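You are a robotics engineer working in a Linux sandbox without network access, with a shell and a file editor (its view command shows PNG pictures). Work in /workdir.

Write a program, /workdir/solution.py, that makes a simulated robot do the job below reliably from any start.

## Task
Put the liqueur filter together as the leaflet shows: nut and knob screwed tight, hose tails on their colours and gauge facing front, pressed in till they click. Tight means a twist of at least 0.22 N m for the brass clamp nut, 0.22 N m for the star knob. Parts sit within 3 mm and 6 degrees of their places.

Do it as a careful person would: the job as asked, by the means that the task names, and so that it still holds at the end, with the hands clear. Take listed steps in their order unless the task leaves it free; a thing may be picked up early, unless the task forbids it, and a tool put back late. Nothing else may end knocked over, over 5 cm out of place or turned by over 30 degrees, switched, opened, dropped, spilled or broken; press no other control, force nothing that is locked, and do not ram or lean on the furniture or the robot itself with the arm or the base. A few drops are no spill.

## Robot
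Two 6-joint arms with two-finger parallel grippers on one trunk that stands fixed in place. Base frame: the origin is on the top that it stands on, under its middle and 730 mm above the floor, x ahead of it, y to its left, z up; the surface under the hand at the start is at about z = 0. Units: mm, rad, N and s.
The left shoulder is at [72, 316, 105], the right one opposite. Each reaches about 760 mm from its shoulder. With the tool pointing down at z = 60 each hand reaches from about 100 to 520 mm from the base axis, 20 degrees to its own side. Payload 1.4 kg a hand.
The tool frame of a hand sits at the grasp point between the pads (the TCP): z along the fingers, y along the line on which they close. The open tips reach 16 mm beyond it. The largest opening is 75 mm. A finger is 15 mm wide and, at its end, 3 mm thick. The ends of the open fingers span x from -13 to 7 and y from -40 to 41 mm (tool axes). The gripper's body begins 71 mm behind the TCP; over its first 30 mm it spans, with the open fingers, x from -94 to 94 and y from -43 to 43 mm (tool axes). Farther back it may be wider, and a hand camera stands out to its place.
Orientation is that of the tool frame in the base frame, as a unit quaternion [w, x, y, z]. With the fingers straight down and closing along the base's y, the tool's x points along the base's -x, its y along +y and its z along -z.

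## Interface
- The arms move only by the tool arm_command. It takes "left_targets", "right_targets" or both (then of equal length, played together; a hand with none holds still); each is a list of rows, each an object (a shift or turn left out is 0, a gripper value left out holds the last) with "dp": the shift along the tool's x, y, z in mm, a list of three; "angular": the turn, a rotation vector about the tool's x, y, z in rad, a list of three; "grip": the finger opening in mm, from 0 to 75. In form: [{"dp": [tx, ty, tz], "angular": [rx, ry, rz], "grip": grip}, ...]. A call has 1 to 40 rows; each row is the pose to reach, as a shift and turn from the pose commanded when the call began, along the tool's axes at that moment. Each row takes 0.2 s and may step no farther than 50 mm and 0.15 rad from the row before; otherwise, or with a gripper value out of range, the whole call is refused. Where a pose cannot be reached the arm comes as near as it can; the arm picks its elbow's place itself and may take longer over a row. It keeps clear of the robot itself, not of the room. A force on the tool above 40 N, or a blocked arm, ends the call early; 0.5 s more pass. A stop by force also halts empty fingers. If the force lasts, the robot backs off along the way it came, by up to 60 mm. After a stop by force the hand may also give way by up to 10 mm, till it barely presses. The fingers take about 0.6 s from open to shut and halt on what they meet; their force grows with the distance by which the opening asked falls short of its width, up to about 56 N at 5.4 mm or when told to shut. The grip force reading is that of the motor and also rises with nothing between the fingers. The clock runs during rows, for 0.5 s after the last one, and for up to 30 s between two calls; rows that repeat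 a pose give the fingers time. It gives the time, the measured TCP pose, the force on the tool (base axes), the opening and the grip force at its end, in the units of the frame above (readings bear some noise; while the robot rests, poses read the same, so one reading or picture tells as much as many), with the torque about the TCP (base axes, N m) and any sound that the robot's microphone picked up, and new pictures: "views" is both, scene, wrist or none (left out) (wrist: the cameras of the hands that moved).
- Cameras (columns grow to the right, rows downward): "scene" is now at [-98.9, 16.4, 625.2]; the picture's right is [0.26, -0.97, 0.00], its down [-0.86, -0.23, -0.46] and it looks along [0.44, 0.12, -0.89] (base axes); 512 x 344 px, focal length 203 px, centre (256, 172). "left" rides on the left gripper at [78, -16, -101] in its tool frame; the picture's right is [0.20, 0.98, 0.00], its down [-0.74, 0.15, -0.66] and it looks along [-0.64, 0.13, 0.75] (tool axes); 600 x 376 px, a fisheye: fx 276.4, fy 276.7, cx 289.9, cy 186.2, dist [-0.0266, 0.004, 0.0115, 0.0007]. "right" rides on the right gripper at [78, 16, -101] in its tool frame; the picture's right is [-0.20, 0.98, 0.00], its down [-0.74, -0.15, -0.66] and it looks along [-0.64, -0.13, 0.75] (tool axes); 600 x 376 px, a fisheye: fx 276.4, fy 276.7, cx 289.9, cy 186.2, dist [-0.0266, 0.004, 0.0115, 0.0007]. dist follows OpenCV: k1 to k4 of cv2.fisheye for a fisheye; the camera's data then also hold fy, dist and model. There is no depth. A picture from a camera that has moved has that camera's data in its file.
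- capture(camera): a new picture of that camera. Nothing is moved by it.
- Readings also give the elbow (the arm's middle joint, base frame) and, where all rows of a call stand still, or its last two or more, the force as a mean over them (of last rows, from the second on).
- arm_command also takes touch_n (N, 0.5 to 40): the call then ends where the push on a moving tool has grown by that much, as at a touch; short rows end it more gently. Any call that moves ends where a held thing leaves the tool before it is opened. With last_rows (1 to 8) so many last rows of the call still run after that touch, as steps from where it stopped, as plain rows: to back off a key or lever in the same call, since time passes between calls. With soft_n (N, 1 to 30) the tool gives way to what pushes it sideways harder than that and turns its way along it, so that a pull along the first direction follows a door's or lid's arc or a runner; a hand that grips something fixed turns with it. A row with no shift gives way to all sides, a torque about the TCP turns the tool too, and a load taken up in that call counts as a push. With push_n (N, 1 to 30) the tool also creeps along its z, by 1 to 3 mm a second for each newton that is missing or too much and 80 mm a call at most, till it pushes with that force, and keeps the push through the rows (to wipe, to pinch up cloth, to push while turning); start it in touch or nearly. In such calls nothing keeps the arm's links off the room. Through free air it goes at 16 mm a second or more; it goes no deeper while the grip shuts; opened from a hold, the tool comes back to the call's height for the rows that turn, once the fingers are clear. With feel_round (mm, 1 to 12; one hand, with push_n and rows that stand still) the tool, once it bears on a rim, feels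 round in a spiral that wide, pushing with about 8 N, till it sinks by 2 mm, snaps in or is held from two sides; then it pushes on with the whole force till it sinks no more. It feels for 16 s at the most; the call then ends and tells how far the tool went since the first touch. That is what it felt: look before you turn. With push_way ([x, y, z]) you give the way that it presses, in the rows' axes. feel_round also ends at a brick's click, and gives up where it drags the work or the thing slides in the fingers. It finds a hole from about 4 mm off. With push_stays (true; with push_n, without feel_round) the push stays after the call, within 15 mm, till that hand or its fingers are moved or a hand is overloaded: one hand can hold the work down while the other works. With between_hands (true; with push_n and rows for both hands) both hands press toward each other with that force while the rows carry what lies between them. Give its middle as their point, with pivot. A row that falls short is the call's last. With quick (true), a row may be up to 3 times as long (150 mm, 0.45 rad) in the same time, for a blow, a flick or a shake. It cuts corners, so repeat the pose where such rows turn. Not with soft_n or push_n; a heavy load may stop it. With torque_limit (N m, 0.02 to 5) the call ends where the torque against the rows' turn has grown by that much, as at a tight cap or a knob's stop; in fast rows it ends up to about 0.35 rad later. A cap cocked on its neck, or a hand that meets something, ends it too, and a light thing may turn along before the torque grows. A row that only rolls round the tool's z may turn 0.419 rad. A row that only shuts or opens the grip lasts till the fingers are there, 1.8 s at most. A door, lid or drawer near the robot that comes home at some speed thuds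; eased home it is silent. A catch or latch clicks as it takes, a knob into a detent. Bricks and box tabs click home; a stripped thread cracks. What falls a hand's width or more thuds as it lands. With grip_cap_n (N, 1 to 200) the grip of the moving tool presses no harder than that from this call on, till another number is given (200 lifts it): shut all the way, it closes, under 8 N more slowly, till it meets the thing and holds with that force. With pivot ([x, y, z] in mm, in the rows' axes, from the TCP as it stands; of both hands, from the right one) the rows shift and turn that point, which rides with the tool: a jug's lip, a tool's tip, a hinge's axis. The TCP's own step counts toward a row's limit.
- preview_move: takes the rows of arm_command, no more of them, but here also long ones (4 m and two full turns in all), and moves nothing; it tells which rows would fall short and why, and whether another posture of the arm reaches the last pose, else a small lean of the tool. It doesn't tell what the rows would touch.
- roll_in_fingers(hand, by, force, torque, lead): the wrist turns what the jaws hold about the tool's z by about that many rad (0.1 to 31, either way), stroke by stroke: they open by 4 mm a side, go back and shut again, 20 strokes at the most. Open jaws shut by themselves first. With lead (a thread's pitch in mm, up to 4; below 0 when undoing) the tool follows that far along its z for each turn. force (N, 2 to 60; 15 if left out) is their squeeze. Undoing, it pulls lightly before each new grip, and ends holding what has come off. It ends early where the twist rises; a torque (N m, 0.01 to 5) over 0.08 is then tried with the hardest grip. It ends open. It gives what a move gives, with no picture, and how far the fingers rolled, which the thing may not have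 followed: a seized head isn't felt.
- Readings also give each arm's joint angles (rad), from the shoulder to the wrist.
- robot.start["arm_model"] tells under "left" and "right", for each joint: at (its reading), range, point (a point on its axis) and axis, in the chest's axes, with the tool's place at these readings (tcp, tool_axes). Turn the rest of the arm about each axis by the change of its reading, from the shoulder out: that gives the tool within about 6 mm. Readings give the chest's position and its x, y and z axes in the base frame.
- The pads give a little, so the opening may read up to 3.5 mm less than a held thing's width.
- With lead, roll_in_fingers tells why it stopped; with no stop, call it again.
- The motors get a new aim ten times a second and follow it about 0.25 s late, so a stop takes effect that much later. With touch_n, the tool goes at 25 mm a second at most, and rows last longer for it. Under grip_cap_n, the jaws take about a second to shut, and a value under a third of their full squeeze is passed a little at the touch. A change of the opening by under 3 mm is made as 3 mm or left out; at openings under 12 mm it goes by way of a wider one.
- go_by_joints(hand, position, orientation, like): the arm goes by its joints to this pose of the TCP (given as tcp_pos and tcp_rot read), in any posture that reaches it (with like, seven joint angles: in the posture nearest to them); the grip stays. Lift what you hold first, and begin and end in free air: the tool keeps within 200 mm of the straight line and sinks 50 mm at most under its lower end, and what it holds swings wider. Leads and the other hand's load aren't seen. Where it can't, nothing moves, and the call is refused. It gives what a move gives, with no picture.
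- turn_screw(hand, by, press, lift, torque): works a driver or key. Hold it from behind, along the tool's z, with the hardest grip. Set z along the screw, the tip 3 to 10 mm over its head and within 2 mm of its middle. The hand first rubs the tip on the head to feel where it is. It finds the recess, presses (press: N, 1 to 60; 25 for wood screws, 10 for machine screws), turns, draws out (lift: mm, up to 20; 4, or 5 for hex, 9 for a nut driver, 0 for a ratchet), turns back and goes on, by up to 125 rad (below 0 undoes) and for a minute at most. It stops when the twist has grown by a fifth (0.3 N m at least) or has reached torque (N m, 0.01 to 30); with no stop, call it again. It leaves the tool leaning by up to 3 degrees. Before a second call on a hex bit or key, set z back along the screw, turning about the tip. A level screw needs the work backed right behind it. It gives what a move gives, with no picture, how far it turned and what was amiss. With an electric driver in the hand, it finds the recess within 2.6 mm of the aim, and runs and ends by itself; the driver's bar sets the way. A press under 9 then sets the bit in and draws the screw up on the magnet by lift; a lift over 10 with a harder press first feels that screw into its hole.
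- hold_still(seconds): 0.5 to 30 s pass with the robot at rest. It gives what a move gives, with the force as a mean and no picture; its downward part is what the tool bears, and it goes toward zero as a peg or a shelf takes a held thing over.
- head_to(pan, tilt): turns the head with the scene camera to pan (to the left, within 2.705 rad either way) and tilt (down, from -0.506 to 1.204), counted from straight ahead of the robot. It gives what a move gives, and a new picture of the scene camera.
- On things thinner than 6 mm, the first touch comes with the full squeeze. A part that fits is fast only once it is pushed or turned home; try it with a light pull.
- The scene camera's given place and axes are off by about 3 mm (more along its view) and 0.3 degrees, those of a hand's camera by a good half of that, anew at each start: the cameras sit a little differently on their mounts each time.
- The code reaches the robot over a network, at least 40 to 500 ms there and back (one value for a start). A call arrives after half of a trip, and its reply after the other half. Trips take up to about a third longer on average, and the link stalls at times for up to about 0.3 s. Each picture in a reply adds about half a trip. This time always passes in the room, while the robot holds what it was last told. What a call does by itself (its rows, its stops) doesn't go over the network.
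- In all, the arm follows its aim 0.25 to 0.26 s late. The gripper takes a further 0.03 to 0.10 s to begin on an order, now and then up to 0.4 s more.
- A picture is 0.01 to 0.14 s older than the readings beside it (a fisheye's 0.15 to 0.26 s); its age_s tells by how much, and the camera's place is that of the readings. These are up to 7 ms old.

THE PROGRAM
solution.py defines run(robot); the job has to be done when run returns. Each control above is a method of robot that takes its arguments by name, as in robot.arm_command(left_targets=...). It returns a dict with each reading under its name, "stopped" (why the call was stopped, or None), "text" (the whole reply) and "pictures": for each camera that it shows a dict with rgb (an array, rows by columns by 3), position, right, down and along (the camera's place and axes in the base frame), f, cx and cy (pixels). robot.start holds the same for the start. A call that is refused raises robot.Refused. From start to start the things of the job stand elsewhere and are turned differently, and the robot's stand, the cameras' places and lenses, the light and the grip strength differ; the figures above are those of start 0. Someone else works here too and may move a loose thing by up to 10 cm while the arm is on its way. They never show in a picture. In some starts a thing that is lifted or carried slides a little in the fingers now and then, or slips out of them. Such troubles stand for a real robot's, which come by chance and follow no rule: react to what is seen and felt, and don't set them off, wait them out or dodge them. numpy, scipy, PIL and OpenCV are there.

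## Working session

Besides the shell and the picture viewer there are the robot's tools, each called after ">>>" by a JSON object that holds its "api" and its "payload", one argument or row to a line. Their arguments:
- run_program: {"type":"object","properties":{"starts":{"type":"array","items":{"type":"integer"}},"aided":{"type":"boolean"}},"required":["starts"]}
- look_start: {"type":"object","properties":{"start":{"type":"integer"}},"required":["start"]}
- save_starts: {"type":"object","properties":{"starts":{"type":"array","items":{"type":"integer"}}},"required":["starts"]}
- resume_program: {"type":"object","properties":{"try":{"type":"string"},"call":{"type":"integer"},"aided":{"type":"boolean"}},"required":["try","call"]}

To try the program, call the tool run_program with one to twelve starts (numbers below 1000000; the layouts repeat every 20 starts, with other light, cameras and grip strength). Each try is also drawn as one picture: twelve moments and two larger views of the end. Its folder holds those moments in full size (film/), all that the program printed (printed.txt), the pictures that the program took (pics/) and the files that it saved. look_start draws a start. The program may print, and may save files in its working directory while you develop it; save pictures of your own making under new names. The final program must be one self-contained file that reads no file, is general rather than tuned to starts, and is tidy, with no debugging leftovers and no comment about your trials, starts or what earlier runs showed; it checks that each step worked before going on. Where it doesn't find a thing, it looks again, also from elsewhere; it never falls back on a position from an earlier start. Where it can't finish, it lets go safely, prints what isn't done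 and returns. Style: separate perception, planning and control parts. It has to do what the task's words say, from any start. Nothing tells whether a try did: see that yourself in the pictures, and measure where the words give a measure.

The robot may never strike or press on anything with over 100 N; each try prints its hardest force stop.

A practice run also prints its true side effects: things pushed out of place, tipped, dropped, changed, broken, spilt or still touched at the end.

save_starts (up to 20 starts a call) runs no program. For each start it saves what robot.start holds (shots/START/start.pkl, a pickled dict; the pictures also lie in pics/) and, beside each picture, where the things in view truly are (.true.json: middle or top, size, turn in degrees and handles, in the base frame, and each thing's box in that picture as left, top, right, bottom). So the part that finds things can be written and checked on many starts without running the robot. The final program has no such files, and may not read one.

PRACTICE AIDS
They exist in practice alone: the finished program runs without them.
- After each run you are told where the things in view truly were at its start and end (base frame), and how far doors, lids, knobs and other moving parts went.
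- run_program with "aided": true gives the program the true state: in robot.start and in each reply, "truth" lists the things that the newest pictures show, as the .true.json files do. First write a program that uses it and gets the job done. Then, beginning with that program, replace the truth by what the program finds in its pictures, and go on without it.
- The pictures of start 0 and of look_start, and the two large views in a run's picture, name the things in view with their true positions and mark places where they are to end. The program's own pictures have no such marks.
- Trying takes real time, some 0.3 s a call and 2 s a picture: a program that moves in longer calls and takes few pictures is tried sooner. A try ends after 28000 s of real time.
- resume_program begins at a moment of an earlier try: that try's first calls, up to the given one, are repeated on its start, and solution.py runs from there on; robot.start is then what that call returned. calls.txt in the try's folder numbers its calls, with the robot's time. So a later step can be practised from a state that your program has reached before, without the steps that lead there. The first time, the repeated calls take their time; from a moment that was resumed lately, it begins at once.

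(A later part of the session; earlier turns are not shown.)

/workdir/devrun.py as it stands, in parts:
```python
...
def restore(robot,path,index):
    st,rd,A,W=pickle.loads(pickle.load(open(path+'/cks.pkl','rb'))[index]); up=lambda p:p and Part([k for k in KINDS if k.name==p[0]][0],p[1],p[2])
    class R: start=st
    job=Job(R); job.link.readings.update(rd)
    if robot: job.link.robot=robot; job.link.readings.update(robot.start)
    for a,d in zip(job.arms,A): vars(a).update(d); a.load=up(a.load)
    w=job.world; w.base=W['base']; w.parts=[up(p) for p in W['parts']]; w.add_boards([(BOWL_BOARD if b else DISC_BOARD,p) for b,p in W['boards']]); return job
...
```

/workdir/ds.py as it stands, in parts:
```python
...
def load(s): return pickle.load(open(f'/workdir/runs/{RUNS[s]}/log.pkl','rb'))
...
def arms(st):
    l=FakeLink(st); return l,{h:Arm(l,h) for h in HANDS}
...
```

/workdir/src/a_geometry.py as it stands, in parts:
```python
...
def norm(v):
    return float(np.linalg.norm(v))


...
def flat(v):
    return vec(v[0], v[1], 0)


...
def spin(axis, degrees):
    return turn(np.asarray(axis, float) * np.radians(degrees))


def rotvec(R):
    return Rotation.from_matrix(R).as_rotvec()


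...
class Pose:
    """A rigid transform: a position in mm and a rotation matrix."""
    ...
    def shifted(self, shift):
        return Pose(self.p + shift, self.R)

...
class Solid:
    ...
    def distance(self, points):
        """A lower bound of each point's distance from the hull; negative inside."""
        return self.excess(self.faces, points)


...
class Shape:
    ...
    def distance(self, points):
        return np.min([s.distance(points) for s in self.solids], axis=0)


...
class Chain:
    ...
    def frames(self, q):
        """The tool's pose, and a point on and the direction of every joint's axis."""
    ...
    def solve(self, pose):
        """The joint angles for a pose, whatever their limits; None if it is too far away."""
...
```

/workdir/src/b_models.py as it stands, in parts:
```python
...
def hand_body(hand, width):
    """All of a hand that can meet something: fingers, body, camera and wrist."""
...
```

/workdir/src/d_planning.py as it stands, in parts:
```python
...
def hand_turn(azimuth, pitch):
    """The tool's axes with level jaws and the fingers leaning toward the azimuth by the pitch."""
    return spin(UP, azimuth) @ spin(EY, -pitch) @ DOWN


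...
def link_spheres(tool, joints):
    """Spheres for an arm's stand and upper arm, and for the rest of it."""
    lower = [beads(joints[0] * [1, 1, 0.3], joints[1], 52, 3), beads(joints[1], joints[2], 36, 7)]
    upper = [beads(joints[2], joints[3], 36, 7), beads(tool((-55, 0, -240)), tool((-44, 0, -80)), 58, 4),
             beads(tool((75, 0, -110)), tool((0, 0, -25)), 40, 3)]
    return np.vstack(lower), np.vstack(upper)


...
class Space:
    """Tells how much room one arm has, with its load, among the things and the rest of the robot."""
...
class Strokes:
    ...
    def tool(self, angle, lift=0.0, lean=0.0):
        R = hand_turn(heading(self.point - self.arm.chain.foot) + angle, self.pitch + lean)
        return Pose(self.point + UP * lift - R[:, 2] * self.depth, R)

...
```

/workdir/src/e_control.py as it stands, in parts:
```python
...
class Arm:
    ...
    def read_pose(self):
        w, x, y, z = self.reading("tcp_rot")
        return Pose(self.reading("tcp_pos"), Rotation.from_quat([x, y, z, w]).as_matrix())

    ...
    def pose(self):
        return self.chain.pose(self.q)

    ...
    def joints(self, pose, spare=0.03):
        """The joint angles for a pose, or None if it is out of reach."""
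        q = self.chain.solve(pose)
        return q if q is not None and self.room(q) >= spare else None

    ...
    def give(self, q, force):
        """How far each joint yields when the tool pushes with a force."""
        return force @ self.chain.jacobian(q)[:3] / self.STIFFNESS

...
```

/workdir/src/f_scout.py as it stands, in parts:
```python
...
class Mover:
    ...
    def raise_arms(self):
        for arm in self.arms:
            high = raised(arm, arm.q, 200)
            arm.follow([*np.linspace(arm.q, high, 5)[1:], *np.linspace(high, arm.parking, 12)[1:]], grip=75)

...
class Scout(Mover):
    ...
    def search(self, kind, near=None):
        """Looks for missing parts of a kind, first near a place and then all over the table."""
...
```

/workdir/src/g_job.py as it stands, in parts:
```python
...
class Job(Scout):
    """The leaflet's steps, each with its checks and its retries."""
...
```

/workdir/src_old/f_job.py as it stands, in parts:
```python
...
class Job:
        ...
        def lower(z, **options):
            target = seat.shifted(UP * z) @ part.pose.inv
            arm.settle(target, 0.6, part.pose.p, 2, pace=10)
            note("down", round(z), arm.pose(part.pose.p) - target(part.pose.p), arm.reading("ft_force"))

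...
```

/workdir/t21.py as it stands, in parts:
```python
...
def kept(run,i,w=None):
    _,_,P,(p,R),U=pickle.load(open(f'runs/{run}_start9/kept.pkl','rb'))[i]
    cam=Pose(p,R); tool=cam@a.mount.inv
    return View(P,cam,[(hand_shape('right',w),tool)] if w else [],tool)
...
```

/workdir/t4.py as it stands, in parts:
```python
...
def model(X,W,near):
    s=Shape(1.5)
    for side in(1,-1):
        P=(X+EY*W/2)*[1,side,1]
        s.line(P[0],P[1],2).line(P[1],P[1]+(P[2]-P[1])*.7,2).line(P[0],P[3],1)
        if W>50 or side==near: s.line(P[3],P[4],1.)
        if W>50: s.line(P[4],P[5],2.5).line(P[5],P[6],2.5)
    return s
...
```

```bash
cd /workdir && sed -n '/STEP 15 /,$p' runs/037_start13/log.txt | cut -c1-170 | grep -v -E "rate" | head -120
```

```text
 1393 STEP 15 press in the gauge t=1392.7
 1393 plan gauge [ 254.3 -572.4   43.8] right 3.84 (-40, 0) stand
 1398 see gauge 0.81 0.75 1.00 [-4.4  9.1  6.5  7.7  5.2  0.4] #175
 1398 TROUBLE press in the gauge the gauge is not as it was
 1405 located 0.59 [ 310.9 -174.9   -0.1] 104.49
 1405 plan gauge [ 250.5 -564.5   53.5] right 3.73 (-55, 0) stand
 1409 see gauge 0.96 0.97 1.00 [-10.3  34.6 -22.9  -9.9  95.7 147.8] #176
 1409 TROUBLE press in the gauge the gauge is not as it was
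 1413 located 0.56 [ 309.3 -176.    -0. ] 104.42
 1413 plan gauge [ 244.6 -549.9   43.8] right 2.48 (28, 270) direct
 1418 see gauge 0.00 0.75 1.00 [ 1.3  2.   2.7  2.  -1.6  0.6] #177
 1423 see gauge 0.00 0.79 1.00 [ 0.6 -0.2  0.3 -0.  -0.   0. ] #178
 1429 at [ 1.   0.2  0.3  0.  -0.  -0. ]
 1430 width 44.10 29.90
 1432 load 0.63 0.86 [-0.8 -0.3 -0.2  0.1  0.4  0.1] #179
 1438 load 0.62 0.86 [ 0.  -0.1  0.   0.1  0.3  0.1] #180
 1438 base 0.69 0.36 [0.9 2.9 1.1 0.3 0.2 0.1] #181
 1443 load 0.66 0.86 [-0.  -0.   0.1  0.3  0.2  0.2] #182
 1443 base 0.76 0.34 [ 0.7 -1.8  1.5 -0.1 -0.  -0.5] #183
 1443 off [-1.6  1.3 -2.1  0.4  1.  -0. ]
 1447 load 0.68 0.86 [ 0.   0.  -0.1  0.1  0.1  0.3] #184
 1447 base 0.78 0.35 [-0.2  1.1  1.4 -0.   0.   0.2] #185
 1447 off [-1.1 -1.1 -0.9 -0.3  0.4 -0.2]
 1451 load 0.70 0.86 [-0.  -0.1  0.1  0.2  0.   0.1] #186
 1451 base 0.76 0.35 [ 0.4 -0.5  1.7 -0.1 -0.  -0.1] #187
 1451 off [-0.8  0.2 -0.2 -0.1  0.  -0.3]
 1454 load 0.73 0.86 [ 0.   0.1 -0.1 -0.2 -0.1 -0. ] #188
 1454 base 0.77 0.35 [-0.4  0.7  0.8 -0.   0.   0.3] #189
 1454 off [ 1.5  0.2  2.7  0.4 -0.5 -0.2]
 1454    TRUE lined gauge [-0.5  0.3 83. ] tilt 1 yaw -179 [47.0, 119.0]
 1461 entered 2.97
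 1463 press 6 [ 1.1 -1.4  1.  -0.3 -0.3 -0.1] [-1.7, -0.5, 8.8]
 1465 press 12 [ 0.1 -1.7 -1.  -0.5  0.  -0. ] [-1.0, 0.1, 14.5]
 1467 press 17 [-0.7 -1.9 -0.5 -0.6 -0.  -0.2] [0.4, -1.1, 13.7]
 1469 press 22 [ 1.6  0.2  1.6 -0.4 -0.6  0.1] [-1.0, -0.6, 4.2]
 1472 press 27 [ 1.7 -0.8  1.4 -0.2 -0.5 -0.2] [-2.0, 0.2, 3.1]
 1476 press 31 [ 1.7 -0.7  1.3 -0.3 -0.4 -0.3] [-2.4, -0.3, 3.1]
 1479 press 35 [ 1.5 -0.1  1.2 -0.3 -0.1 -0.2] [-2.8, -0.7, 2.5]
 1482 TROUBLE press in the gauge the gauge did not click
 1487 located 0.55 [ 309.3 -175.9   -0. ] 104.43
 1494 load 0.72 0.86 [ 0.1  0.  -0.2 -0.  -0.   0.1] #190
 1494 base 0.78 0.34 [-0.7  0.4  0.4  0.1  0.2  0.5] #191
 1498 load 0.64 0.86 [ 0.1 -0.2  0.1  0.4  0.5  0.2] #192
 1498 base 0.80 0.35 [ 1.  -1.3  1.2 -0.1  0.1 -0.7] #193
 1498 off [-1.8  1.3 -2.8 -0.3  0.9  0.7]
 1502 load 0.73 0.86 [-0.   0.1 -0.  -0.1 -0.   0.1] #194
 1502 base 0.76 0.35 [ 0.   0.4  1.2 -0.   0.1  0.2] #195
 1502 off [ 0.5 -0.1  1.   0.1 -0.4 -0.4]
 1502    TRUE lined gauge [-0.3  1.3 82. ] tilt 1 yaw -179 [46.0, 118.0]
 1508 entered 3.84
 1510 press 6 [ 0.4 -0.7  0.9 -0.3 -0.1 -0.1] [0.3, -0.6, 7.9]
 1512 press 12 [-0.2 -1.3 -1.  -0.6  0.3 -0.2] [-1.0, -0.4, 14.7]
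 1515 press 17 [ 1.1 -0.4  1.2 -0.2 -0.6  0. ] [-1.6, 0.2, 4.6]
 1518 press 22 [ 1.3  0.5  1.3 -0.  -0.6  0.4] [-1.9, -0.7, 2.8]
 1521 press 27 [ 1.1  0.2  1.4 -0.2 -0.5  0.6] [-1.3, -0.6, 4.3]
 1524 press 31 [ 1.3 -1.   1.4 -0.3 -0.6  0.2] [-2.0, -1.0, 6.7]
 1527 press 35 [ 1.5 -0.5  1.4 -0.  -0.5 -0.2] [-2.1, 0.6, 2.6]
 1530 TROUBLE press in the gauge the gauge did not click
 1535 located 0.55 [ 309.3 -175.8   -0. ] 104.43
 1541 load 0.77 0.86 [-0.1  0.2  0.1 -0.4 -0.1 -0. ] #196
 1541 base 0.77 0.33 [-1.6  0.5  0.2 -0.1  0.2  0.2] #197
 1545 load 0.71 0.86 [-0.1 -0.2  0.1  0.2  0.1 -0. ] #198
 1545 base 0.78 0.35 [ 1.5 -0.9  1.1 -0.   0.1 -0.4] #199
 1545 off [-0.6 -0.1 -0.2 -0.3  0.1  0.2]
 1545    TRUE lined gauge [-0.1  2.3 81. ] tilt 1 yaw -178 [45.0, 116.0]
 1551 entered 2.15
 1553 press 6 [ 1.3 -0.3  0.9 -0.1 -0.4 -0.1] [0.5, 0.1, 7.2]
 1555 press 12 [ 0.5 -0.9 -0.9 -0.4 -0.1  0.3] [0.1, -0.2, 13.2]
 1557 press 17 [-0.8 -1.4 -1.3 -0.4  0.1  0.2] [-0.4, 0.4, 12.4]
 1559 press 22 [ 1.9 -0.1  0.9 -0.2 -0.5  0.2] [-1.0, -0.2, 4.0]
 1562 press 27 [ 1.7 -0.7  1.  -0.2 -0.5  0.1] [-2.8, 0.9, 1.2]
 1566 press 31 [ 1.6 -0.1  0.8 -0.2 -0.5 -0.2] [-1.6, 0.3, 1.5]
 1569 press 35 [ 1.9 -0.3  0.9 -0.2 -0.6 -0.2] [0.2, -0.1, 2.0]
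 1572 TROUBLE press in the gauge the gauge did not click
 1579 located 0.58 [ 311.  -174.8   -0.1] 104.51
 1584 load 0.76 0.86 [ 0.1  0.1 -0.2 -0.1 -0.   0.1] #200
 1584 base 0.78 0.34 [-0.2  0.3  0.6  0.2  0.2  0.2] #201
 1588 load 0.69 0.86 [-0.  -0.   0.   0.2  0.1  0.2] #202
 1588 base 0.78 0.35 [ 0.1 -0.   1.   0.   0.1 -0.2] #203
 1588 off [-0.3 -0.4 -1.4 -0.1  0.5  0.1]
 1588    TRUE lined gauge [-0.1  2.3 79. ] tilt 0 yaw -178 [43.0, 115.0]
 1594 entered 2.53
 1596 press 6 [ 1.2 -0.1  0.5 -0.2 -0.2 -0.1] [-0.3, 0.1, 9.3]
 1598 press 12 [ 0.3 -1.2 -0.8 -0.3  0.1 -0. ] [-1.1, 0.5, 14.5]
 1601 press 17 [ 2.   0.3  1.4 -0.1 -0.7  0.1] [-3.2, 0.1, 2.7]
 1604 press 22 [ 2.  -0.4  1.6 -0.  -0.6 -0.1] [-2.9, 0.2, 4.1]
 1607 press 27 [ 2.2  0.   1.7  0.2 -0.6 -0.3] [-0.9, 0.9, 5.1]
 1610 press 31 [ 2.3  0.   1.6  0.2 -0.6 -0.6] [-3.4, -0.5, 2.2]
 1613 press 35 [ 2.   0.   1.4  0.2 -0.5 -0.4] [-3.1, 0.0, 3.5]
 1616 TROUBLE press in the gauge the gauge did not click
 1616 END t=1616.1
 1616 CRASH Traceback (most recent call last):
  File "/workdir/devrun.py", line 81, in main
    if last==99: job.finish()
                 ~~~~~~~~~~^^
  File "/workdir/src/g_job.py", line 340, in finish
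    self.attempt("set down a part", lambda: arm.load and self.set_aside(arm))
    ~~~~~~~~~~~~^^^^^^^^^^^^^^^^^^^^^^^^^^^^^^^^^^^^^^^^^^^^^^^^^^^^^^^^^^^^^
  File "/workdir/src/g_job.py", line 328, in attempt
    action()
    ~~~~~~^^
  File "/workdir/src/g_job.py", line 340, in <lambda>
    self.attempt("set down a part", lambda: arm.load and self.set_aside(arm))
                                                         ~~~~~~~~~~~~~~^^^^^
  File "/workdir/src/g_job.py", line 102, in set_aside
    self.put_down(arm, Goal(table_seats(self.world, [arm], arm.load), 30, 12, on_base=False))
                            ~~~~~~~~~~~^^^^^^^^^^^^^^^^^^^^^^^^^^^^^
  File "/workdir/src/d_planning.py", line 444, in table_seats
    costs = ((reaches[0] - 310) / 100) ** 2 + (np.maximum(reaches[1] - 420, 0) / 200) ** 2 - np.minimum(room, 70) / 25
                                                          ~~~~~~~^^^
IndexError: index 1 is out of bounds for axis 0 with size 1
```

```bash
cd /workdir && awk '$2>1455 && $2<1486' runs/037_start13/trace.txt | cut -c1-260; awk '$2>464 && $2<475' runs/037_start0/trace.txt | cut -c1-400; python3 show.py 037s13:175-178,189,191+037s0:145,147 4 380
```

```text
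426 1461.2 arm_ r n29  -> p[ 297.4 -257.9   88.1] w44.1 g52 F[ 0.   1.1 -0.7] T[0.02, 0.03, -0.02]  
427 1463.3 arm_ r n7  -> p[ 296.9 -256.9   85.9] w44.1 g52 F[-1.7 -0.5  8.8] T[-0.09, 0.13, -0.02]  
428 1465.4 arm_ r n7  -> p[ 296.1 -257.1   83.9] w44.1 g52 F[-1.   0.1 14.5] T[-0.12, 0.09, -0.04]  
429 1467.2 arm_ r n6  -> p[ 295.3 -257.2   84.8] w44.1 g51 F[ 0.4 -1.1 13.7] T[-0.07, 0.05, 0.04]  
430 1468.3 arm_ r n6  -> p[ 295.1 -257.4   84. ] w44.1 g52 F[-0.5 -1.6 14. ] T[-0.03, 0.03, 0.0]  {'right hand out of reach, approached as far as the arm can': "row 2 (row 2: the arm would meet the robot's body; short by 10.0 mm and 0.052 rad)"}
431 1469.2 go_b r n0  -> p[ 297.3 -256.7   86.7] w44.1 g52 F[-1.  -0.6  4.2] T[-0.05, 0.07, 0.03]  
432 1471.5 arm_ r n14  -> p[ 295.5 -258.9   83.1] w44.1 g52 F[-0.5  0.  15.2] T[-0.11, 0.04, 0.0]  {'right hand out of reach, approached as far as the arm can': "row 8 (row 8: the arm would meet the robot's body; short by 5.0 mm and 0.017 rad)"}
433 1472.4 go_b r n0  -> p[ 297.6 -257.9   86.6] w44.1 g52 F[-2.   0.2  3.1] T[-0.03, 0.07, 0.01]  
434 1474.7 arm_ r n15  -> p[ 295.  -258.6   83.2] w44.1 g52 F[-0.3 -0.1 13.7] T[-0.09, -0.05, 0.0]  {'right hand out of reach, approached as far as the arm can': "row 8 (row 8: the arm would meet the robot's body; short by 7.0 mm and 0.035 rad)"}
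435 1475.6 go_b r n0  -> p[ 297.7 -257.6   86.4] w44.1 g52 F[-2.4 -0.3  3.1] T[-0.01, 0.13, -0.01]  
436 1477.9 arm_ r n16  -> p[ 295.1 -257.7   82.3] w44.1 g52 F[-0.2  0.3 14.8] T[-0.07, -0.02, -0.02]  {'right hand out of reach, approached as far as the arm can': "row 8 (row 8: the arm would meet the robot's body; short by 9.0 mm and 0.035 rad)"}
437 1478.8 go_b r n0  -> p[ 297.6 -257.1   86.4] w44.1 g52 F[-2.8 -0.7  2.5] T[-0.03, 0.08, 0.01]  
438 1479.6 arm_ r n1  -> p[ 298.  -257.5   86.8] w44.1 g52 F[-2.8 -0.2  2.6] T[-0.08, 0.07, -0.01]  
439 1481.9 arm_ r n8  -> p[ 297.2 -257.8  111. ] w44.1 g51 F[ 0.3 -0.6 -1.9] T[-0.01, -0.06, 0.01]  
440 1483.2 arm_ r n1 {'grip_cap_n': 30.0} -> p[ 297.5 -257.9  112.9] w44.1 g31 F[ 0.2  1.2 -1.5] T[-0.05, -0.03, -0.01]  
133 464.3 arm_ l n19  -> p[ 84.6 438.4  65.5] w75.0 g0 F[ 0.8 -0.3  1. ] T[-0.03, -0.01, 0.01]  {'left hand out of reach, approached as far as the arm can': "row 3 (row 3: the arm would meet the robot's body; short by 9.0 mm and 0.017 rad)"}
134 465.2 go_b l n0  -> p[ 84.7 438.2  65.6] w75.0 g0 F[ 0.1  0.1 -0.6] T[0.03, -0.01, 0.01]  
135 466.4 arm_ l n25  -> p[ 85.1 438.2  63.2] w75.0 g0 F[0.  0.3 0.9] T[-0.02, -0.01, 0.01]  {'left hand out of reach, approached as far as the arm can': "row 2 (row 2: the arm would meet the robot's body; short by 7.0 mm and 0.0 rad)"}
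136 467.2 go_b l n0  -> p[ 85.1 438.2  63.3] w75.0 g0 F[ 0.4 -0.3  0.5] T[-0.01, -0.01, -0.01]  
137 470.9 arm_ l n1 {'grip_cap_n': 30.0} -> p[ 84.9 438.2  63.3] w0.0 g30 F[0.7 0.1 0. ] T[-0.02, 0.03, 0.03]  
138 472.3 arm_ l n1  -> p[ 85.2 438.2  63.2] w75.0 g0 F[ 0.9 -0.2  0.2] T[0.01, -0.01, -0.01]  
139 474.4 arm_ l n7  -> p[ 92.1 424.5 106.4] w75.0 g0 F[-0.2  0.5 -1.9] T[0.01, -0.01, -0.02]  
```

View /workdir/v/a.png

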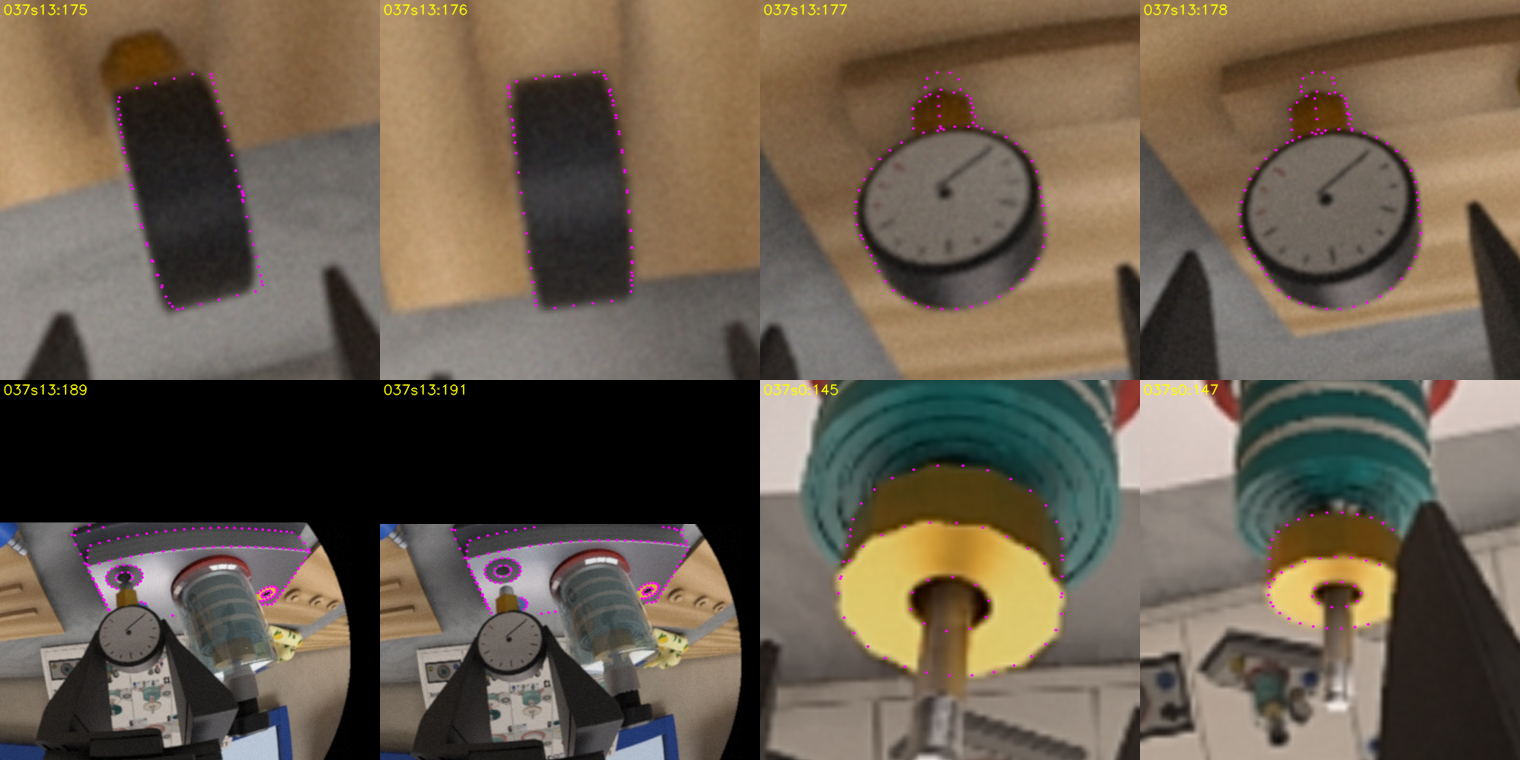

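```bash
cd /workdir && ls runs/037_start13 | head -20; sed -n '430,436p' runs/037_start13/calls.txt | cut -c1-700; grep -h -o "row [0-9]*: [a-zA-Z' ,0-9]*" runs/03[0-9]_start*/trace.txt | sed 's/row [0-9]*: //' | sort | uniq -c; cat > t25.py <<'E'
import devrun; from devrun import *
job=restore(None,'runs/037_start13',15); a=job.arms[1]
print(np.degrees(a.chain.low),np.degrees(a.chain.high)); print(a.chain.points, np.degrees(a.offset))
E
python3 t25.py; grep -h "robot's body" runs/03[0-9]_start*/trace.txt | cut -c1-60 | awk '{print $4,$6,$7,$8,$9,$10}' | sort | uniq | head -50
```

```text
calls.txt
cks.pkl
film
film.png
kept.pkl
log.txt
pics
printed.txt
solution.py
trace.txt
430 1467.2 s arm_command
431 1468.3 s arm_command
432 1469.2 s go_by_joints
433 1471.5 s arm_command
434 1472.4 s go_by_joints
435 1474.7 s arm_command
436 1475.6 s go_by_joints
     27 the arm would meet the robot's body
[-148.  -88.    2.  -88.    2. -118.] [173. 118. 175.  88. 178. 118.]
[[  67.  -293.3   64.9]
 [  87.  -293.1  105.8]
 [ 200.4 -292.   344.2]
 [ 451.8 -289.7  364.6]
 [ 490.1 -289.4  289.9]
 [ 450.  -289.5  255.3]] [ 0.4  0.2 -0.4  1.7  2.3 -2. ]
l -> p[ 57.8 450. 75.3]
l -> p[ 58.1 449.5 74.7]
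l -> p[ 65.8 446.5 46.2]
l -> p[ 68.6 449.3 37.6]
l -> p[ 81.3 458. 36.1]
l -> p[ 84.6 438.4 65.5]
l -> p[ 85.1 438.2 63.2]
l -> p[ 87.1 449.4 71.3]
l -> p[ 89.2 447. 76.4]
r -> p[ 294.7 -257.9 84.8]
r -> p[ 294.7 -258.4 84.8]
r -> p[ 294.9 -258.8 83.7]
r -> p[ 295. -258.6 83.2]
r -> p[ 295. -259.1 84.7]
r -> p[ 295.1 -257.4 84.
r -> p[ 295.1 -257.7 82.3]
r -> p[ 295.5 -258.9 83.1]
r -> p[ 295.7 -259. 82.4]
r -> p[ 295.8 -258.9 83.5]
r -> p[ 295.8 -259.2 83.9]
r -> p[ 295.8 -259.3 82.4]
r -> p[ 295.8 -259.3 82.6]
r -> p[ 295.9 -259. 82.3]
r -> p[ 295.9 -259.1 82.6]
r -> p[ 295.9 -259.6 82.3]
r -> p[ 296. -258.8 82.7]
r -> p[ 296.1 -259. 84.6]
```

```bash
cd /workdir && cat > exp_self.py <<'E'
import devrun; from devrun import *
def main(robot):
    job=Job(robot); job.raise_arms(); rng=np.random.default_rng(1); out=[]
    for arm in job.arms:
      side=1 if arm.hand=='left' else -1
      for n in range(130):
        # a sweep from a good pose toward a doubtful one
        while True:
            az=side*rng.uniform(-10,60); r=rng.uniform(170,300); z=rng.uniform(10,170); pitch=rng.uniform(-45,50); rel=rng.choice([0,rng.uniform(-100,100)],p=[.25,.75])
            foot=arm.chain.foot
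            P=lambda r,z,pitch: Pose(foot+spin(UP,az)@vec(r,0,z),hand_turn(az+rel,pitch))
            r2=rng.uniform(70,170)
            qs=[arm.joints(P(x,z,pitch),0.01) for x in np.linspace(r+60,r2,30)]
            k=next((i for i,q in enumerate(qs) if q is None),30)
            if k>=14: qs=qs[:k]; break
        q0=arm.q; qs=list(np.linspace(q0,qs[0],9)[1:])+qs
        rows=[]
        for q in qs:
            s=arm.read_pose.inv@arm.model.pose(q); rows.append({'dp':s.p.tolist(),'angular':rotvec(s.R).tolist()})
        try: r=robot.preview_move(**{arm.hand+'_targets':rows}); out.append((arm.hand,np.array(qs),r['text']))
        except robot.Refused as e: out.append((arm.hand,np.array(qs),'REFUSED '+str(e)))
    pickle.dump(out,open('self.pkl','wb')); print(out[0][2][:600]); print(out[1][2][:600])
E
cat > solution.py <<'E'
import sys; sys.path.insert(0,"/workdir")
import exp_self
def run(robot): exp_self.main(robot)
E
```

```text
(no output)
```

>>> {"api": "run_program", "payload": {
  "starts": [0],
  "aided": true
}}

```text
start 0: the program ran to its end; ended at 46 s after 262 calls; force stops 0; side effects: none; picture: runs/038_start0/film.png
truly, at the start (base frame, mm): filter base middle [303.0, 155.0, 81.0], turned -98.0 degrees; drain disc middle [362.0, 519.0, 13.0], turned 88.0 degrees; filter pad middle [287.0, 522.0, 18.0], turned 88.0 degrees; drain disc middle [358.0, 430.0, 13.0], turned 88.0 degrees; filter pad middle [284.0, 432.0, 18.0], turned 88.0 degrees; drain disc middle [355.0, 340.0, 13.0], turned 88.0 degrees; filter pad middle [280.0, 343.0, 18.0], turned 88.0 degrees; drain disc middle [56.0, 467.0, 5.0], turned -107.0 degrees; bowl seal middle [322.0, -73.0, 19.0], turned 94.0 degrees; filter bowl middle [395.0, -250.0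, 60.0], turned -129.0 degrees; brass clamp nut middle [209.0, 435.0, 15.0], turned 88.0 degrees; star knob middle [205.0, 345.0, 21.0], turned 88.0 degrees; blue hose tail middle [207.0, -73.0, 33.0], turned -86.0 degrees; yellow hose tail middle [211.0, -143.0, 33.0], turned -86.0 degrees; pressure gauge middle [216.0, -212.0, 44.0], turned -86.0 degrees; disc board middle [284.0, 432.0, 11.0], turned -92.0 degrees
truly, at the end (base frame, mm): filter base middle [303.0, 155.0, 81.0], turned -98.0 degrees; drain disc middle [362.0, 519.0, 13.0], turned 88.0 degrees; filter pad middle [287.0, 522.0, 18.0], turned 88.0 degrees; drain disc middle [358.0, 430.0, 13.0], turned 88.0 degrees; filter pad middle [284.0, 432.0, 18.0], turned 88.0 degrees; drain disc middle [355.0, 340.0, 13.0], turned 88.0 degrees; filter pad middle [280.0, 343.0, 18.0], turned 88.0 degrees; drain disc middle [56.0, 467.0, 5.0], turned -107.0 degrees; bowl seal middle [322.0, -73.0, 19.0], turned 94.0 degrees; filter bowl middle [395.0, -250.0, 60.0], turned -129.0 degrees; brass clamp nut middle [209.0, 435.0, 15.0], turned 88.0 degrees; star knob middle [205.0, 345.0, 21.0], turned 88.0 degrees; blue hose tail middle [207.0, -73.0, 33.0], turned -86.0 degrees; yellow hose tail middle [211.0, -143.0, 33.0], turned -86.0 degrees; pressure gauge middle [216.0, -212.0, 44.0], turned -86.0 degrees; disc board middle [284.0, 432.0, 11.0], turned -92.0 degrees
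left hand would fall short: row 31, 32, 33, 34, 35, 36, 37, 38 (row 31: the arm would meet the robot's body; short by 6.0 mm and 0.0 rad; no clear posture reaches the last pose from here; it does with the tool turned by [0.052, 0.262, 0.0] rad about the base axes)
left hand would fall short: row 31, 32, 33, 34, 35, 36, 37, 38 (row 31: the arm would meet the robot's body; short by 4.0 mm and 0.0 rad; no clear posture reaches the last pose from here; it does with the tool turned by [0.209, 0.105, 0.122] rad about the base axes)
```

```bash
cd /workdir && cat > t26.py <<'E'
import devrun,re; from devrun import *
out=pickle.load(open('runs/038_start0/self.pkl','rb'))
job=restore(None,'runs/037_start0',0); 
from collections import Counter
print(Counter(re.sub(r'[-\d\.]+','',t.split('(')[1].split(';')[0]) if '(' in t else t[:60] for _,_,t in out))
B=[];F=[]
for h,qs,t in out:
    arm=job.arms[h=='right']; m=re.search(r'short: row ([\d, ]+)\(row (\d+): ([^;]*);',t)
    k=len(qs)
    if m:
        k=int(m.group(2))-1
        if 'body' in m.group(3): B.append((h,qs[k],qs[k-1]))
    F+=[(h,q) for q in qs[8:k]]
pickle.dump((B,F),open('selfdata.pkl','wb'))
print(len(B),len(F))
for h,q,q0 in B[::3]:
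    arm=job.arms[h=='right']; p=arm.chain.pose(q); sp=Space(job.world,arm,other_parked=True) if 0 else None
    print(h[0],np.degrees(q).round(),'r %.0f z %.0f'%(norm(flat(p.p)-arm.chain.foot),p.p[2]))
E
python3 t26.py
```

```text
Counter({'every row is in reach': 133, "row : the arm would meet the robot's body": 127})
127 6722
l [-48. -35. 156.  32.  52. -50.] r 201 z 33
l [-56. -40. 160.  18.  67. -23.] r 224 z 34
l [-26. -21. 147.  61.  98. -51.] r 120 z 29
l [-51. -55. 165.  27.  90.   0.] r 186 z 23
l [  1. -30. 144.  78. 134. 106.] r 133 z 67
l [-45. -45. 143.  66.  74. -44.] r 122 z 77
l [-74. -31. 140.  72.  89.  58.] r 117 z 70
l [ -50.  -31.  138.   84.   54. -108.] r 124 z 85
l [-49. -26. 144.  64.  87.  53.] r 120 z 43
l [-40. -43. 138.  53.  90.   0.] r 181 z 111
l [-64. -43. 147.  55.  67. -45.] r 153 z 61
l [ -2. -31. 149.  56.  92.  20.] r 113 z 28
l [-46. -54. 160.  27.  90.   0.] r 204 z 52
l [-22. -20. 137.  77. 102. -41.] r 108 z 80
l [-60. -30. 135.  60.  90.   0.] r 158 z 85
l [-18. -46. 148.  52.  60. -46.] r 166 z 72
l [-48. -27. 142.  49.  91.   5.] r 170 z 48
l [-36. -13. 143.  69.  73.  42.] r 114 z 50
l [ 33. -61. 147.  55. 124.  35.] r 160 z 111
l [-36. -29. 141.  68.  89.  43.] r 112 z 58
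l [-47. -34. 149.  35.  86.  -8.] r 202 z 43
l [  4. -40. 137.  57.  90.   0.] r 165 z 100
r [-51.   3. 136.  61.  90.   0.] r 119 z 13
r [  3. -41. 132.  81.  83. -42.] r 93 z 116
r [-51. -20. 134.  65.  90.   0.] r 141 z 68
r [-27. -22. 146.  39.  90.   0.] r 188 z 22
r [-52. -41. 145.  63.  99.  34.] r 120 z 60
r [-27. -46. 157.  54. 131.  67.] r 147 z 37
r [-54. -34. 147.  61. 107.  70.] r 133 z 40
r [-46. -34. 145.  65. 104.  73.] r 127 z 46
r [-43. -52. 154.  36.  61. -29.] r 199 z 76
r [-61. -39. 152.  59.  67. -69.] r 126 z 27
r [-58. -30. 135.  81.  81.  54.] r 109 z 97
r [-46. -46. 136.  64.  72. -33.] r 147 z 114
r [  8. -16. 141.  45.  90.   0.] r 180 z 23
r [  2. -35. 141.  45.  90.   0.] r 197 z 79
r [ -2. -46. 163.  28.  90.   0.] r 179 z 11
r [-58. -23. 131.  82.  90.   0.] r 83 z 99
r [-21.   1. 134.  65.  90.   0.] r 115 z 28
r [-27. -49. 150.  35.  67. -23.] r 211 z 91
r [ -4. -11. 141.  54.  91. -22.] r 143 z 16
r [-35. -22. 134.  68.  90.   0.] r 122 z 71
r [-43.  -1. 139.  65.  88.   5.] r 92 z 25
```

```bash
cd /workdir && cat > t27.py <<'E'
import devrun,re; from devrun import *
B,F=pickle.load(open('selfdata.pkl','rb'))
job=restore(None,'runs/037_start0',0); job.world.base=Pose((600,0,0)); job.world.wall=-2000
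def own(h,q):
    arm=job.arms[h=='right']; tool,j,_=arm.chain.frames(q); lower,upper=link_spheres(tool,j)
    body=hand_body(h,75); d=np.array([s.distance(tool.inv(lower[:,:3]))-lower[:,3] for s in body.solids])
    i,k=np.unravel_index(d[:,:-2].argmin(),d[:,:-2].shape); return d[:,:-2].min(),i,k
R=np.array([own(h,q) for h,q,_ in B]); print(np.percentile(R[:,0],[0,5,25,50,75,95,100]))
for i in range(7):
  for k in range(10):
    m=(R[:,1]==i)&(R[:,2]==k)
    if m.any(): print(i,k,m.sum(),np.sort(R[m,0]).round())
G=np.array([own(h,q)[0] for h,q in F[::3]]); print(np.percentile(G,[0,1,5,25]))
# camera centre's distance from the upper arm's and stand's axis
def seg(p,a,b):
    t=np.clip((p-a)@(b-a)/((b-a)@(b-a)),0,1); return norm(p-a-t*(b-a)),t
for h,q,_ in B[::4]:
    arm=job.arms[h=='right']; tool,j,_=arm.chain.frames(q); c=tool((78,16 if h=='right' else -16,-108))
    print(h[0],np.array(seg(c,j[1],j[2]))*[1,100],'rad',round(norm(flat(c)-arm.chain.foot)),'z',round(c[2]),np.array(own(h,q)))
E
python3 t27.py
```

```text
[-38.1 -29.  -19.6 -12.6  -6.8  -0.6   8.7]
0 2 2 [-16. -10.]
1 1 1 [2.]
1 2 18 [-26. -24. -24. -24. -18. -18. -16. -16. -15. -14. -14. -13. -12. -12. -11.  -9.  -6.   4.]
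2 0 1 [-2.]
2 2 1 [-12.]
3 1 2 [-29.  -8.]
3 2 17 [-21. -15. -14. -12. -12. -12. -10. -10. -10.  -9.  -7.  -6.  -6.  -5.  -0.   4.   8.]
4 2 5 [-27. -21. -11.  -7.   9.]
5 1 11 [-38. -37. -36. -34. -30. -28. -25. -23. -20.  -5.   7.]
5 2 56 [-30. -29. -29. -27. -27. -24. -24. -24. -23. -23. -22. -22. -22. -21. -21. -19. -19. -19. -19. -18. -18. -17. -17. -17. -16. -16. -16. -15. -15. -14. -13. -13. -13. -11. -10. -10. -10. -10.  -9.
  -9.  -9.  -8.  -8.  -6.  -5.  -5.  -5.  -5.  -3.  -3.  -3.  -3.  -2.  -2.  -2.  -1.]
5 4 9 [-17. -13. -12. -10. -10.  -8.  -3.  -3.  -2.]
5 5 4 [-15. -11.  -6.  -2.]
[-29.4 -16.6  -2.4  24. ]
l [104.6   0. ] rad 110 z 54 [8.7 4.  2. ]
l [63.3  0. ] rad 80 z 105 [-22.4   5.    2. ]
l [58.8 15. ] rad 71 z 153 [-15.   5.   2.]
l [132.7   0. ] rad 151 z 89 [-14.5   1.    2. ]
l [60.9  0. ] rad 78 z 100 [-22.3   5.    2. ]
l [58.2  0.7] rad 67 z 134 [-24.4   5.    2. ]
l [134.9   6.9] rad 137 z 156 [-12.6   1.    2. ]
l [91.9  0. ] rad 107 z 76 [7.2 5.  1. ]
l [128.7   0. ] rad 144 z 87 [-16.1   1.    2. ]
l [65.1  0. ] rad 74 z 69 [-20.   5.   1.]
l [65.3  7.5] rad 50 z 165 [-10.1   5.    2. ]
l [65.6  0. ] rad 77 z 74 [-19.3   5.    2. ]
l [60.6  0.6] rad 73 z 131 [-17.1   5.    2. ]
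l [51.  18.5] rad 47 z 164 [-13.1   5.    4. ]
l [61.6  0. ] rad 65 z 143 [-23.6   5.    2. ]
l [59.5  0. ] rad 79 z 97 [-21.   5.   2.]
r [81.6 19.3] rad 91 z 158 [-18.1   1.    2. ]
r [115.7   0. ] rad 112 z 38 [2.2 1.  1. ]
r [63.3 19.5] rad 63 z 174 [-1.8  5.   2. ]
r [62.5  1.5] rad 80 z 122 [-9.1  5.   2. ]
r [65.5  0. ] rad 84 z 113 [-4.6  5.   2. ]
r [134.   0.] rad 148 z 118 [-10.1   3.    2. ]
r [67. 17.] rad 38 z 183 [-8.8  5.   2. ]
r [63.6  0. ] rad 76 z 133 [-10.   5.   2.]
r [153.2  27.6] rad 136 z 218 [-6.  3.  2.]
r [113.3  12.8] rad 119 z 154 [-8.5  3.   1. ]
r [85.   8.1] rad 76 z 155 [-6.9  4.   2. ]
r [63.  0.] rad 56 z 54 [-37.4   5.    1. ]
r [101.3  14.4] rad 100 z 162 [-16.4   1.    2. ]
r [63.4  0. ] rad 83 z 100 [-16.9   5.    2. ]
r [62.5  5.4] rad 77 z 129 [-22.8   5.    2. ]
r [77.8 17.9] rad 95 z 148 [-2.1  2.   0. ]
```

```bash
cd /workdir && cat >> t27.py <<'E'
print('----')
for h,q,_ in B:
    o=own(h,q)
    if o[0]>-1: print(h,np.degrees(q),o)
K=pickle.load(open('runs/037_start0/kept.pkl','rb'))
for i in (111,113,115,117,119,121): q=K[i][5]['angles']; print(np.degrees(q),own('left',q))
K=pickle.load(open('runs/037_start13/kept.pkl','rb')); q=K[188][5]['angles']; print(np.degrees(q),own('right',q))
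arm=job.arms[1]
for f in (10,15,20,25):
    q1=arm.chain.solve(arm.chain.pose(q).shifted(-UP*17))+arm.give(q,-UP*f); print(f,np.degrees(q1),own('right',q1),arm.chain.pose(q1).p)
E
python3 t27.py | sed -n '/----/,$p'
```

```text
----
left [-47.6 -35.2 155.8  32.3  52.4 -50.1] (np.float64(8.659483876095237), np.int64(4), np.int64(2))
left [-86.5   2.7 137.3  69.   67.6  34.5] (np.float64(3.82759085961456), np.int64(1), np.int64(2))
left [-60.5 -38.5 153.2  28.6  60.2 -33.7] (np.float64(7.166730159099927), np.int64(5), np.int64(1))
left [-63.2 -32.3 152.7  47.   64.8 -62.2] (np.float64(-0.23755896322012404), np.int64(3), np.int64(2))
right [-79.3   3.3 141.2  58.1  70.4  38.9] (np.float64(8.489862679552829), np.int64(3), np.int64(2))
right [-49.  -31.8 156.8  47.5  45.8 -79.2] (np.float64(2.1524997161343435), np.int64(1), np.int64(1))
right [-85.1  -0.9 138.5  72.3  64.5  36.9] (np.float64(4.136349190409874), np.int64(3), np.int64(2))
[-77.5 -32.9 140.4  62.4 102.5  44.3] (np.float64(14.609014364297735), np.int64(4), np.int64(2))
[-95.  -26.9 142.1  60.2  70.8 -59.9] (np.float64(-3.0658231787410557), np.int64(3), np.int64(2))
[-74.4 -25.9 134.2  71.2 108.2  78.8] (np.float64(14.68653716703966), np.int64(1), np.int64(2))
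[-98.4 -22.  132.7  75.6  68.8 -94.9] (np.float64(24.602301006216834), np.int64(3), np.int64(2))
[-76.2 -17.2 136.9  70.1 108.4 108.6] (np.float64(27.31500494075624), np.int64(1), np.int64(2))
[-64.5   6.  124.8  70.6  99.9 -29.1] (np.float64(25.071470079000164), np.int64(5), np.int64(2))
[  6.5 -26.  131.8  43.7  83.3  -5. ] (np.float64(43.20427689826113), np.int64(5), np.int64(2))
10 [  6.6 -24.1 137.9  43.7  84.1  -5.1] (np.float64(15.04813253150246), np.int64(5), np.int64(2)) [ 269.  -262.4   63.9]
15 [  6.6 -23.3 139.1  45.7  84.4  -5.2] (np.float64(4.954829574397763), np.int64(5), np.int64(2)) [ 254.2 -265.3   53.6]
20 [  6.6 -22.6 140.3  47.7  84.8  -5.3] (np.float64(-5.346587429539596), np.int64(5), np.int64(2)) [ 238.9 -268.3   44.6]
25 [  6.6 -21.8 141.5  49.7  85.2  -5.4] (np.float64(-15.814704246280826), np.int64(5), np.int64(2)) [ 223.3 -271.2   36.8]
```

```bash
cd /workdir && sed -i 's/az=side\*rng.uniform(-10,60); r=rng.uniform(170,300); z=rng.uniform(10,170)/az=side*rng.uniform(50,130)*rng.choice([1,1,-1]); r=rng.uniform(170,260); z=rng.uniform(10,90)/; s/range(130)/range(200)/; s/rng.uniform(-100,100)\],p/rng.uniform(-130,130)],p/' exp_self.py && sed -i 's/^    job=Job(robot); job.raise_arms()/    job=Job(robot); job.raise_arms()/' exp_self.py && grep -n "az=side" exp_self.py
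```

```text
9:            az=side*rng.uniform(50,130)*rng.choice([1,1,-1]); r=rng.uniform(170,260); z=rng.uniform(10,90); pitch=rng.uniform(-45,50); rel=rng.choice([0,rng.uniform(-130,130)],p=[.25,.75])
```

>>> {"api": "run_program", "payload": {
  "starts": [0],
  "aided": true
}}

```text
start 0: the program ran to its end; ended at 70 s after 402 calls; force stops 0; side effects: none; picture: runs/039_start0/film.png
truly, at the start (base frame, mm): filter base middle [303.0, 155.0, 81.0], turned -98.0 degrees; drain disc middle [362.0, 519.0, 13.0], turned 88.0 degrees; filter pad middle [287.0, 522.0, 18.0], turned 88.0 degrees; drain disc middle [358.0, 430.0, 13.0], turned 88.0 degrees; filter pad middle [284.0, 432.0, 18.0], turned 88.0 degrees; drain disc middle [355.0, 340.0, 13.0], turned 88.0 degrees; filter pad middle [280.0, 343.0, 18.0], turned 88.0 degrees; drain disc middle [56.0, 467.0, 5.0], turned -107.0 degrees; bowl seal middle [322.0, -73.0, 19.0], turned 94.0 degrees; filter bowl middle [395.0, -250.0, 60.0], turned -129.0 degrees; brass clamp nut middle [209.0, 435.0, 15.0], turned 88.0 degrees; star knob middle [205.0, 345.0, 21.0], turned 88.0 degrees; blue hose tail middle [207.0, -73.0, 33.0], turned -86.0 degrees; yellow hose tail middle [211.0, -143.0, 33.0], turned -86.0 degrees; pressure gauge middle [216.0, -212.0, 44.0], turned -86.0 degrees; disc board middle [284.0, 432.0, 11.0], turned -92.0 degrees
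truly, at the end (base frame, mm): filter base middle [303.0, 155.0, 81.0], turned -98.0 degrees; drain disc middle [362.0, 519.0, 13.0], turned 88.0 degrees; filter pad middle [287.0, 522.0, 18.0], turned 88.0 degrees; drain disc middle [358.0, 430.0, 13.0], turned 88.0 degrees; filter pad middle [284.0, 432.0, 18.0], turned 88.0 degrees; drain disc middle [355.0, 340.0, 13.0], turned 88.0 degrees; filter pad middle [280.0, 343.0, 18.0], turned 88.0 degrees; drain disc middle [56.0, 467.0, 5.0], turned -107.0 degrees; bowl seal middle [322.0, -73.0, 19.0], turned 94.0 degrees; filter bowl middle [395.0, -250.0, 60.0], turned -129.0 degrees; brass clamp nut middle [209.0, 435.0, 15.0], turned 88.0 degrees; star knob middle [205.0, 345.0, 21.0], turned 88.0 degrees; blue hose tail middle [207.0, -73.0, 33.0], turned -86.0 degrees; yellow hose tail middle [211.0, -143.0, 33.0], turned -86.0 degrees; pressure gauge middle [216.0, -212.0, 44.0], turned -86.0 degrees; disc board middle [284.0, 432.0, 11.0], turned -92.0 degrees
left hand would fall short: row 8, 9, 10, 11, 12, 13, 14, 15, 16, 17, 18, 19, 20, 21, 22, 23, 24, 25, 26, 27, 28, 29, 30, 31, 32, 33, 34, 35, 36, 37, 38 (row 8: the arm would meet the robot's body; short by 31.0 mm and 0.157 rad; another posture of the arm reaches the last pose)
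left hand would fall short: row 8, 9, 10, 11, 12, 13, 14, 15, 16, 17, 18, 19, 20, 21, 22, 23, 24, 25, 26, 27, 28, 29, 30, 31, 32, 33, 34, 35, 36, 37, 38 (row 8: the arm would meet the robot's body; short by 47.0 mm and 3.77 rad; no clear posture reaches the last pose from here; it does with the tool turned by [0.262, -0.017, -0.017] rad about the base axes)
```

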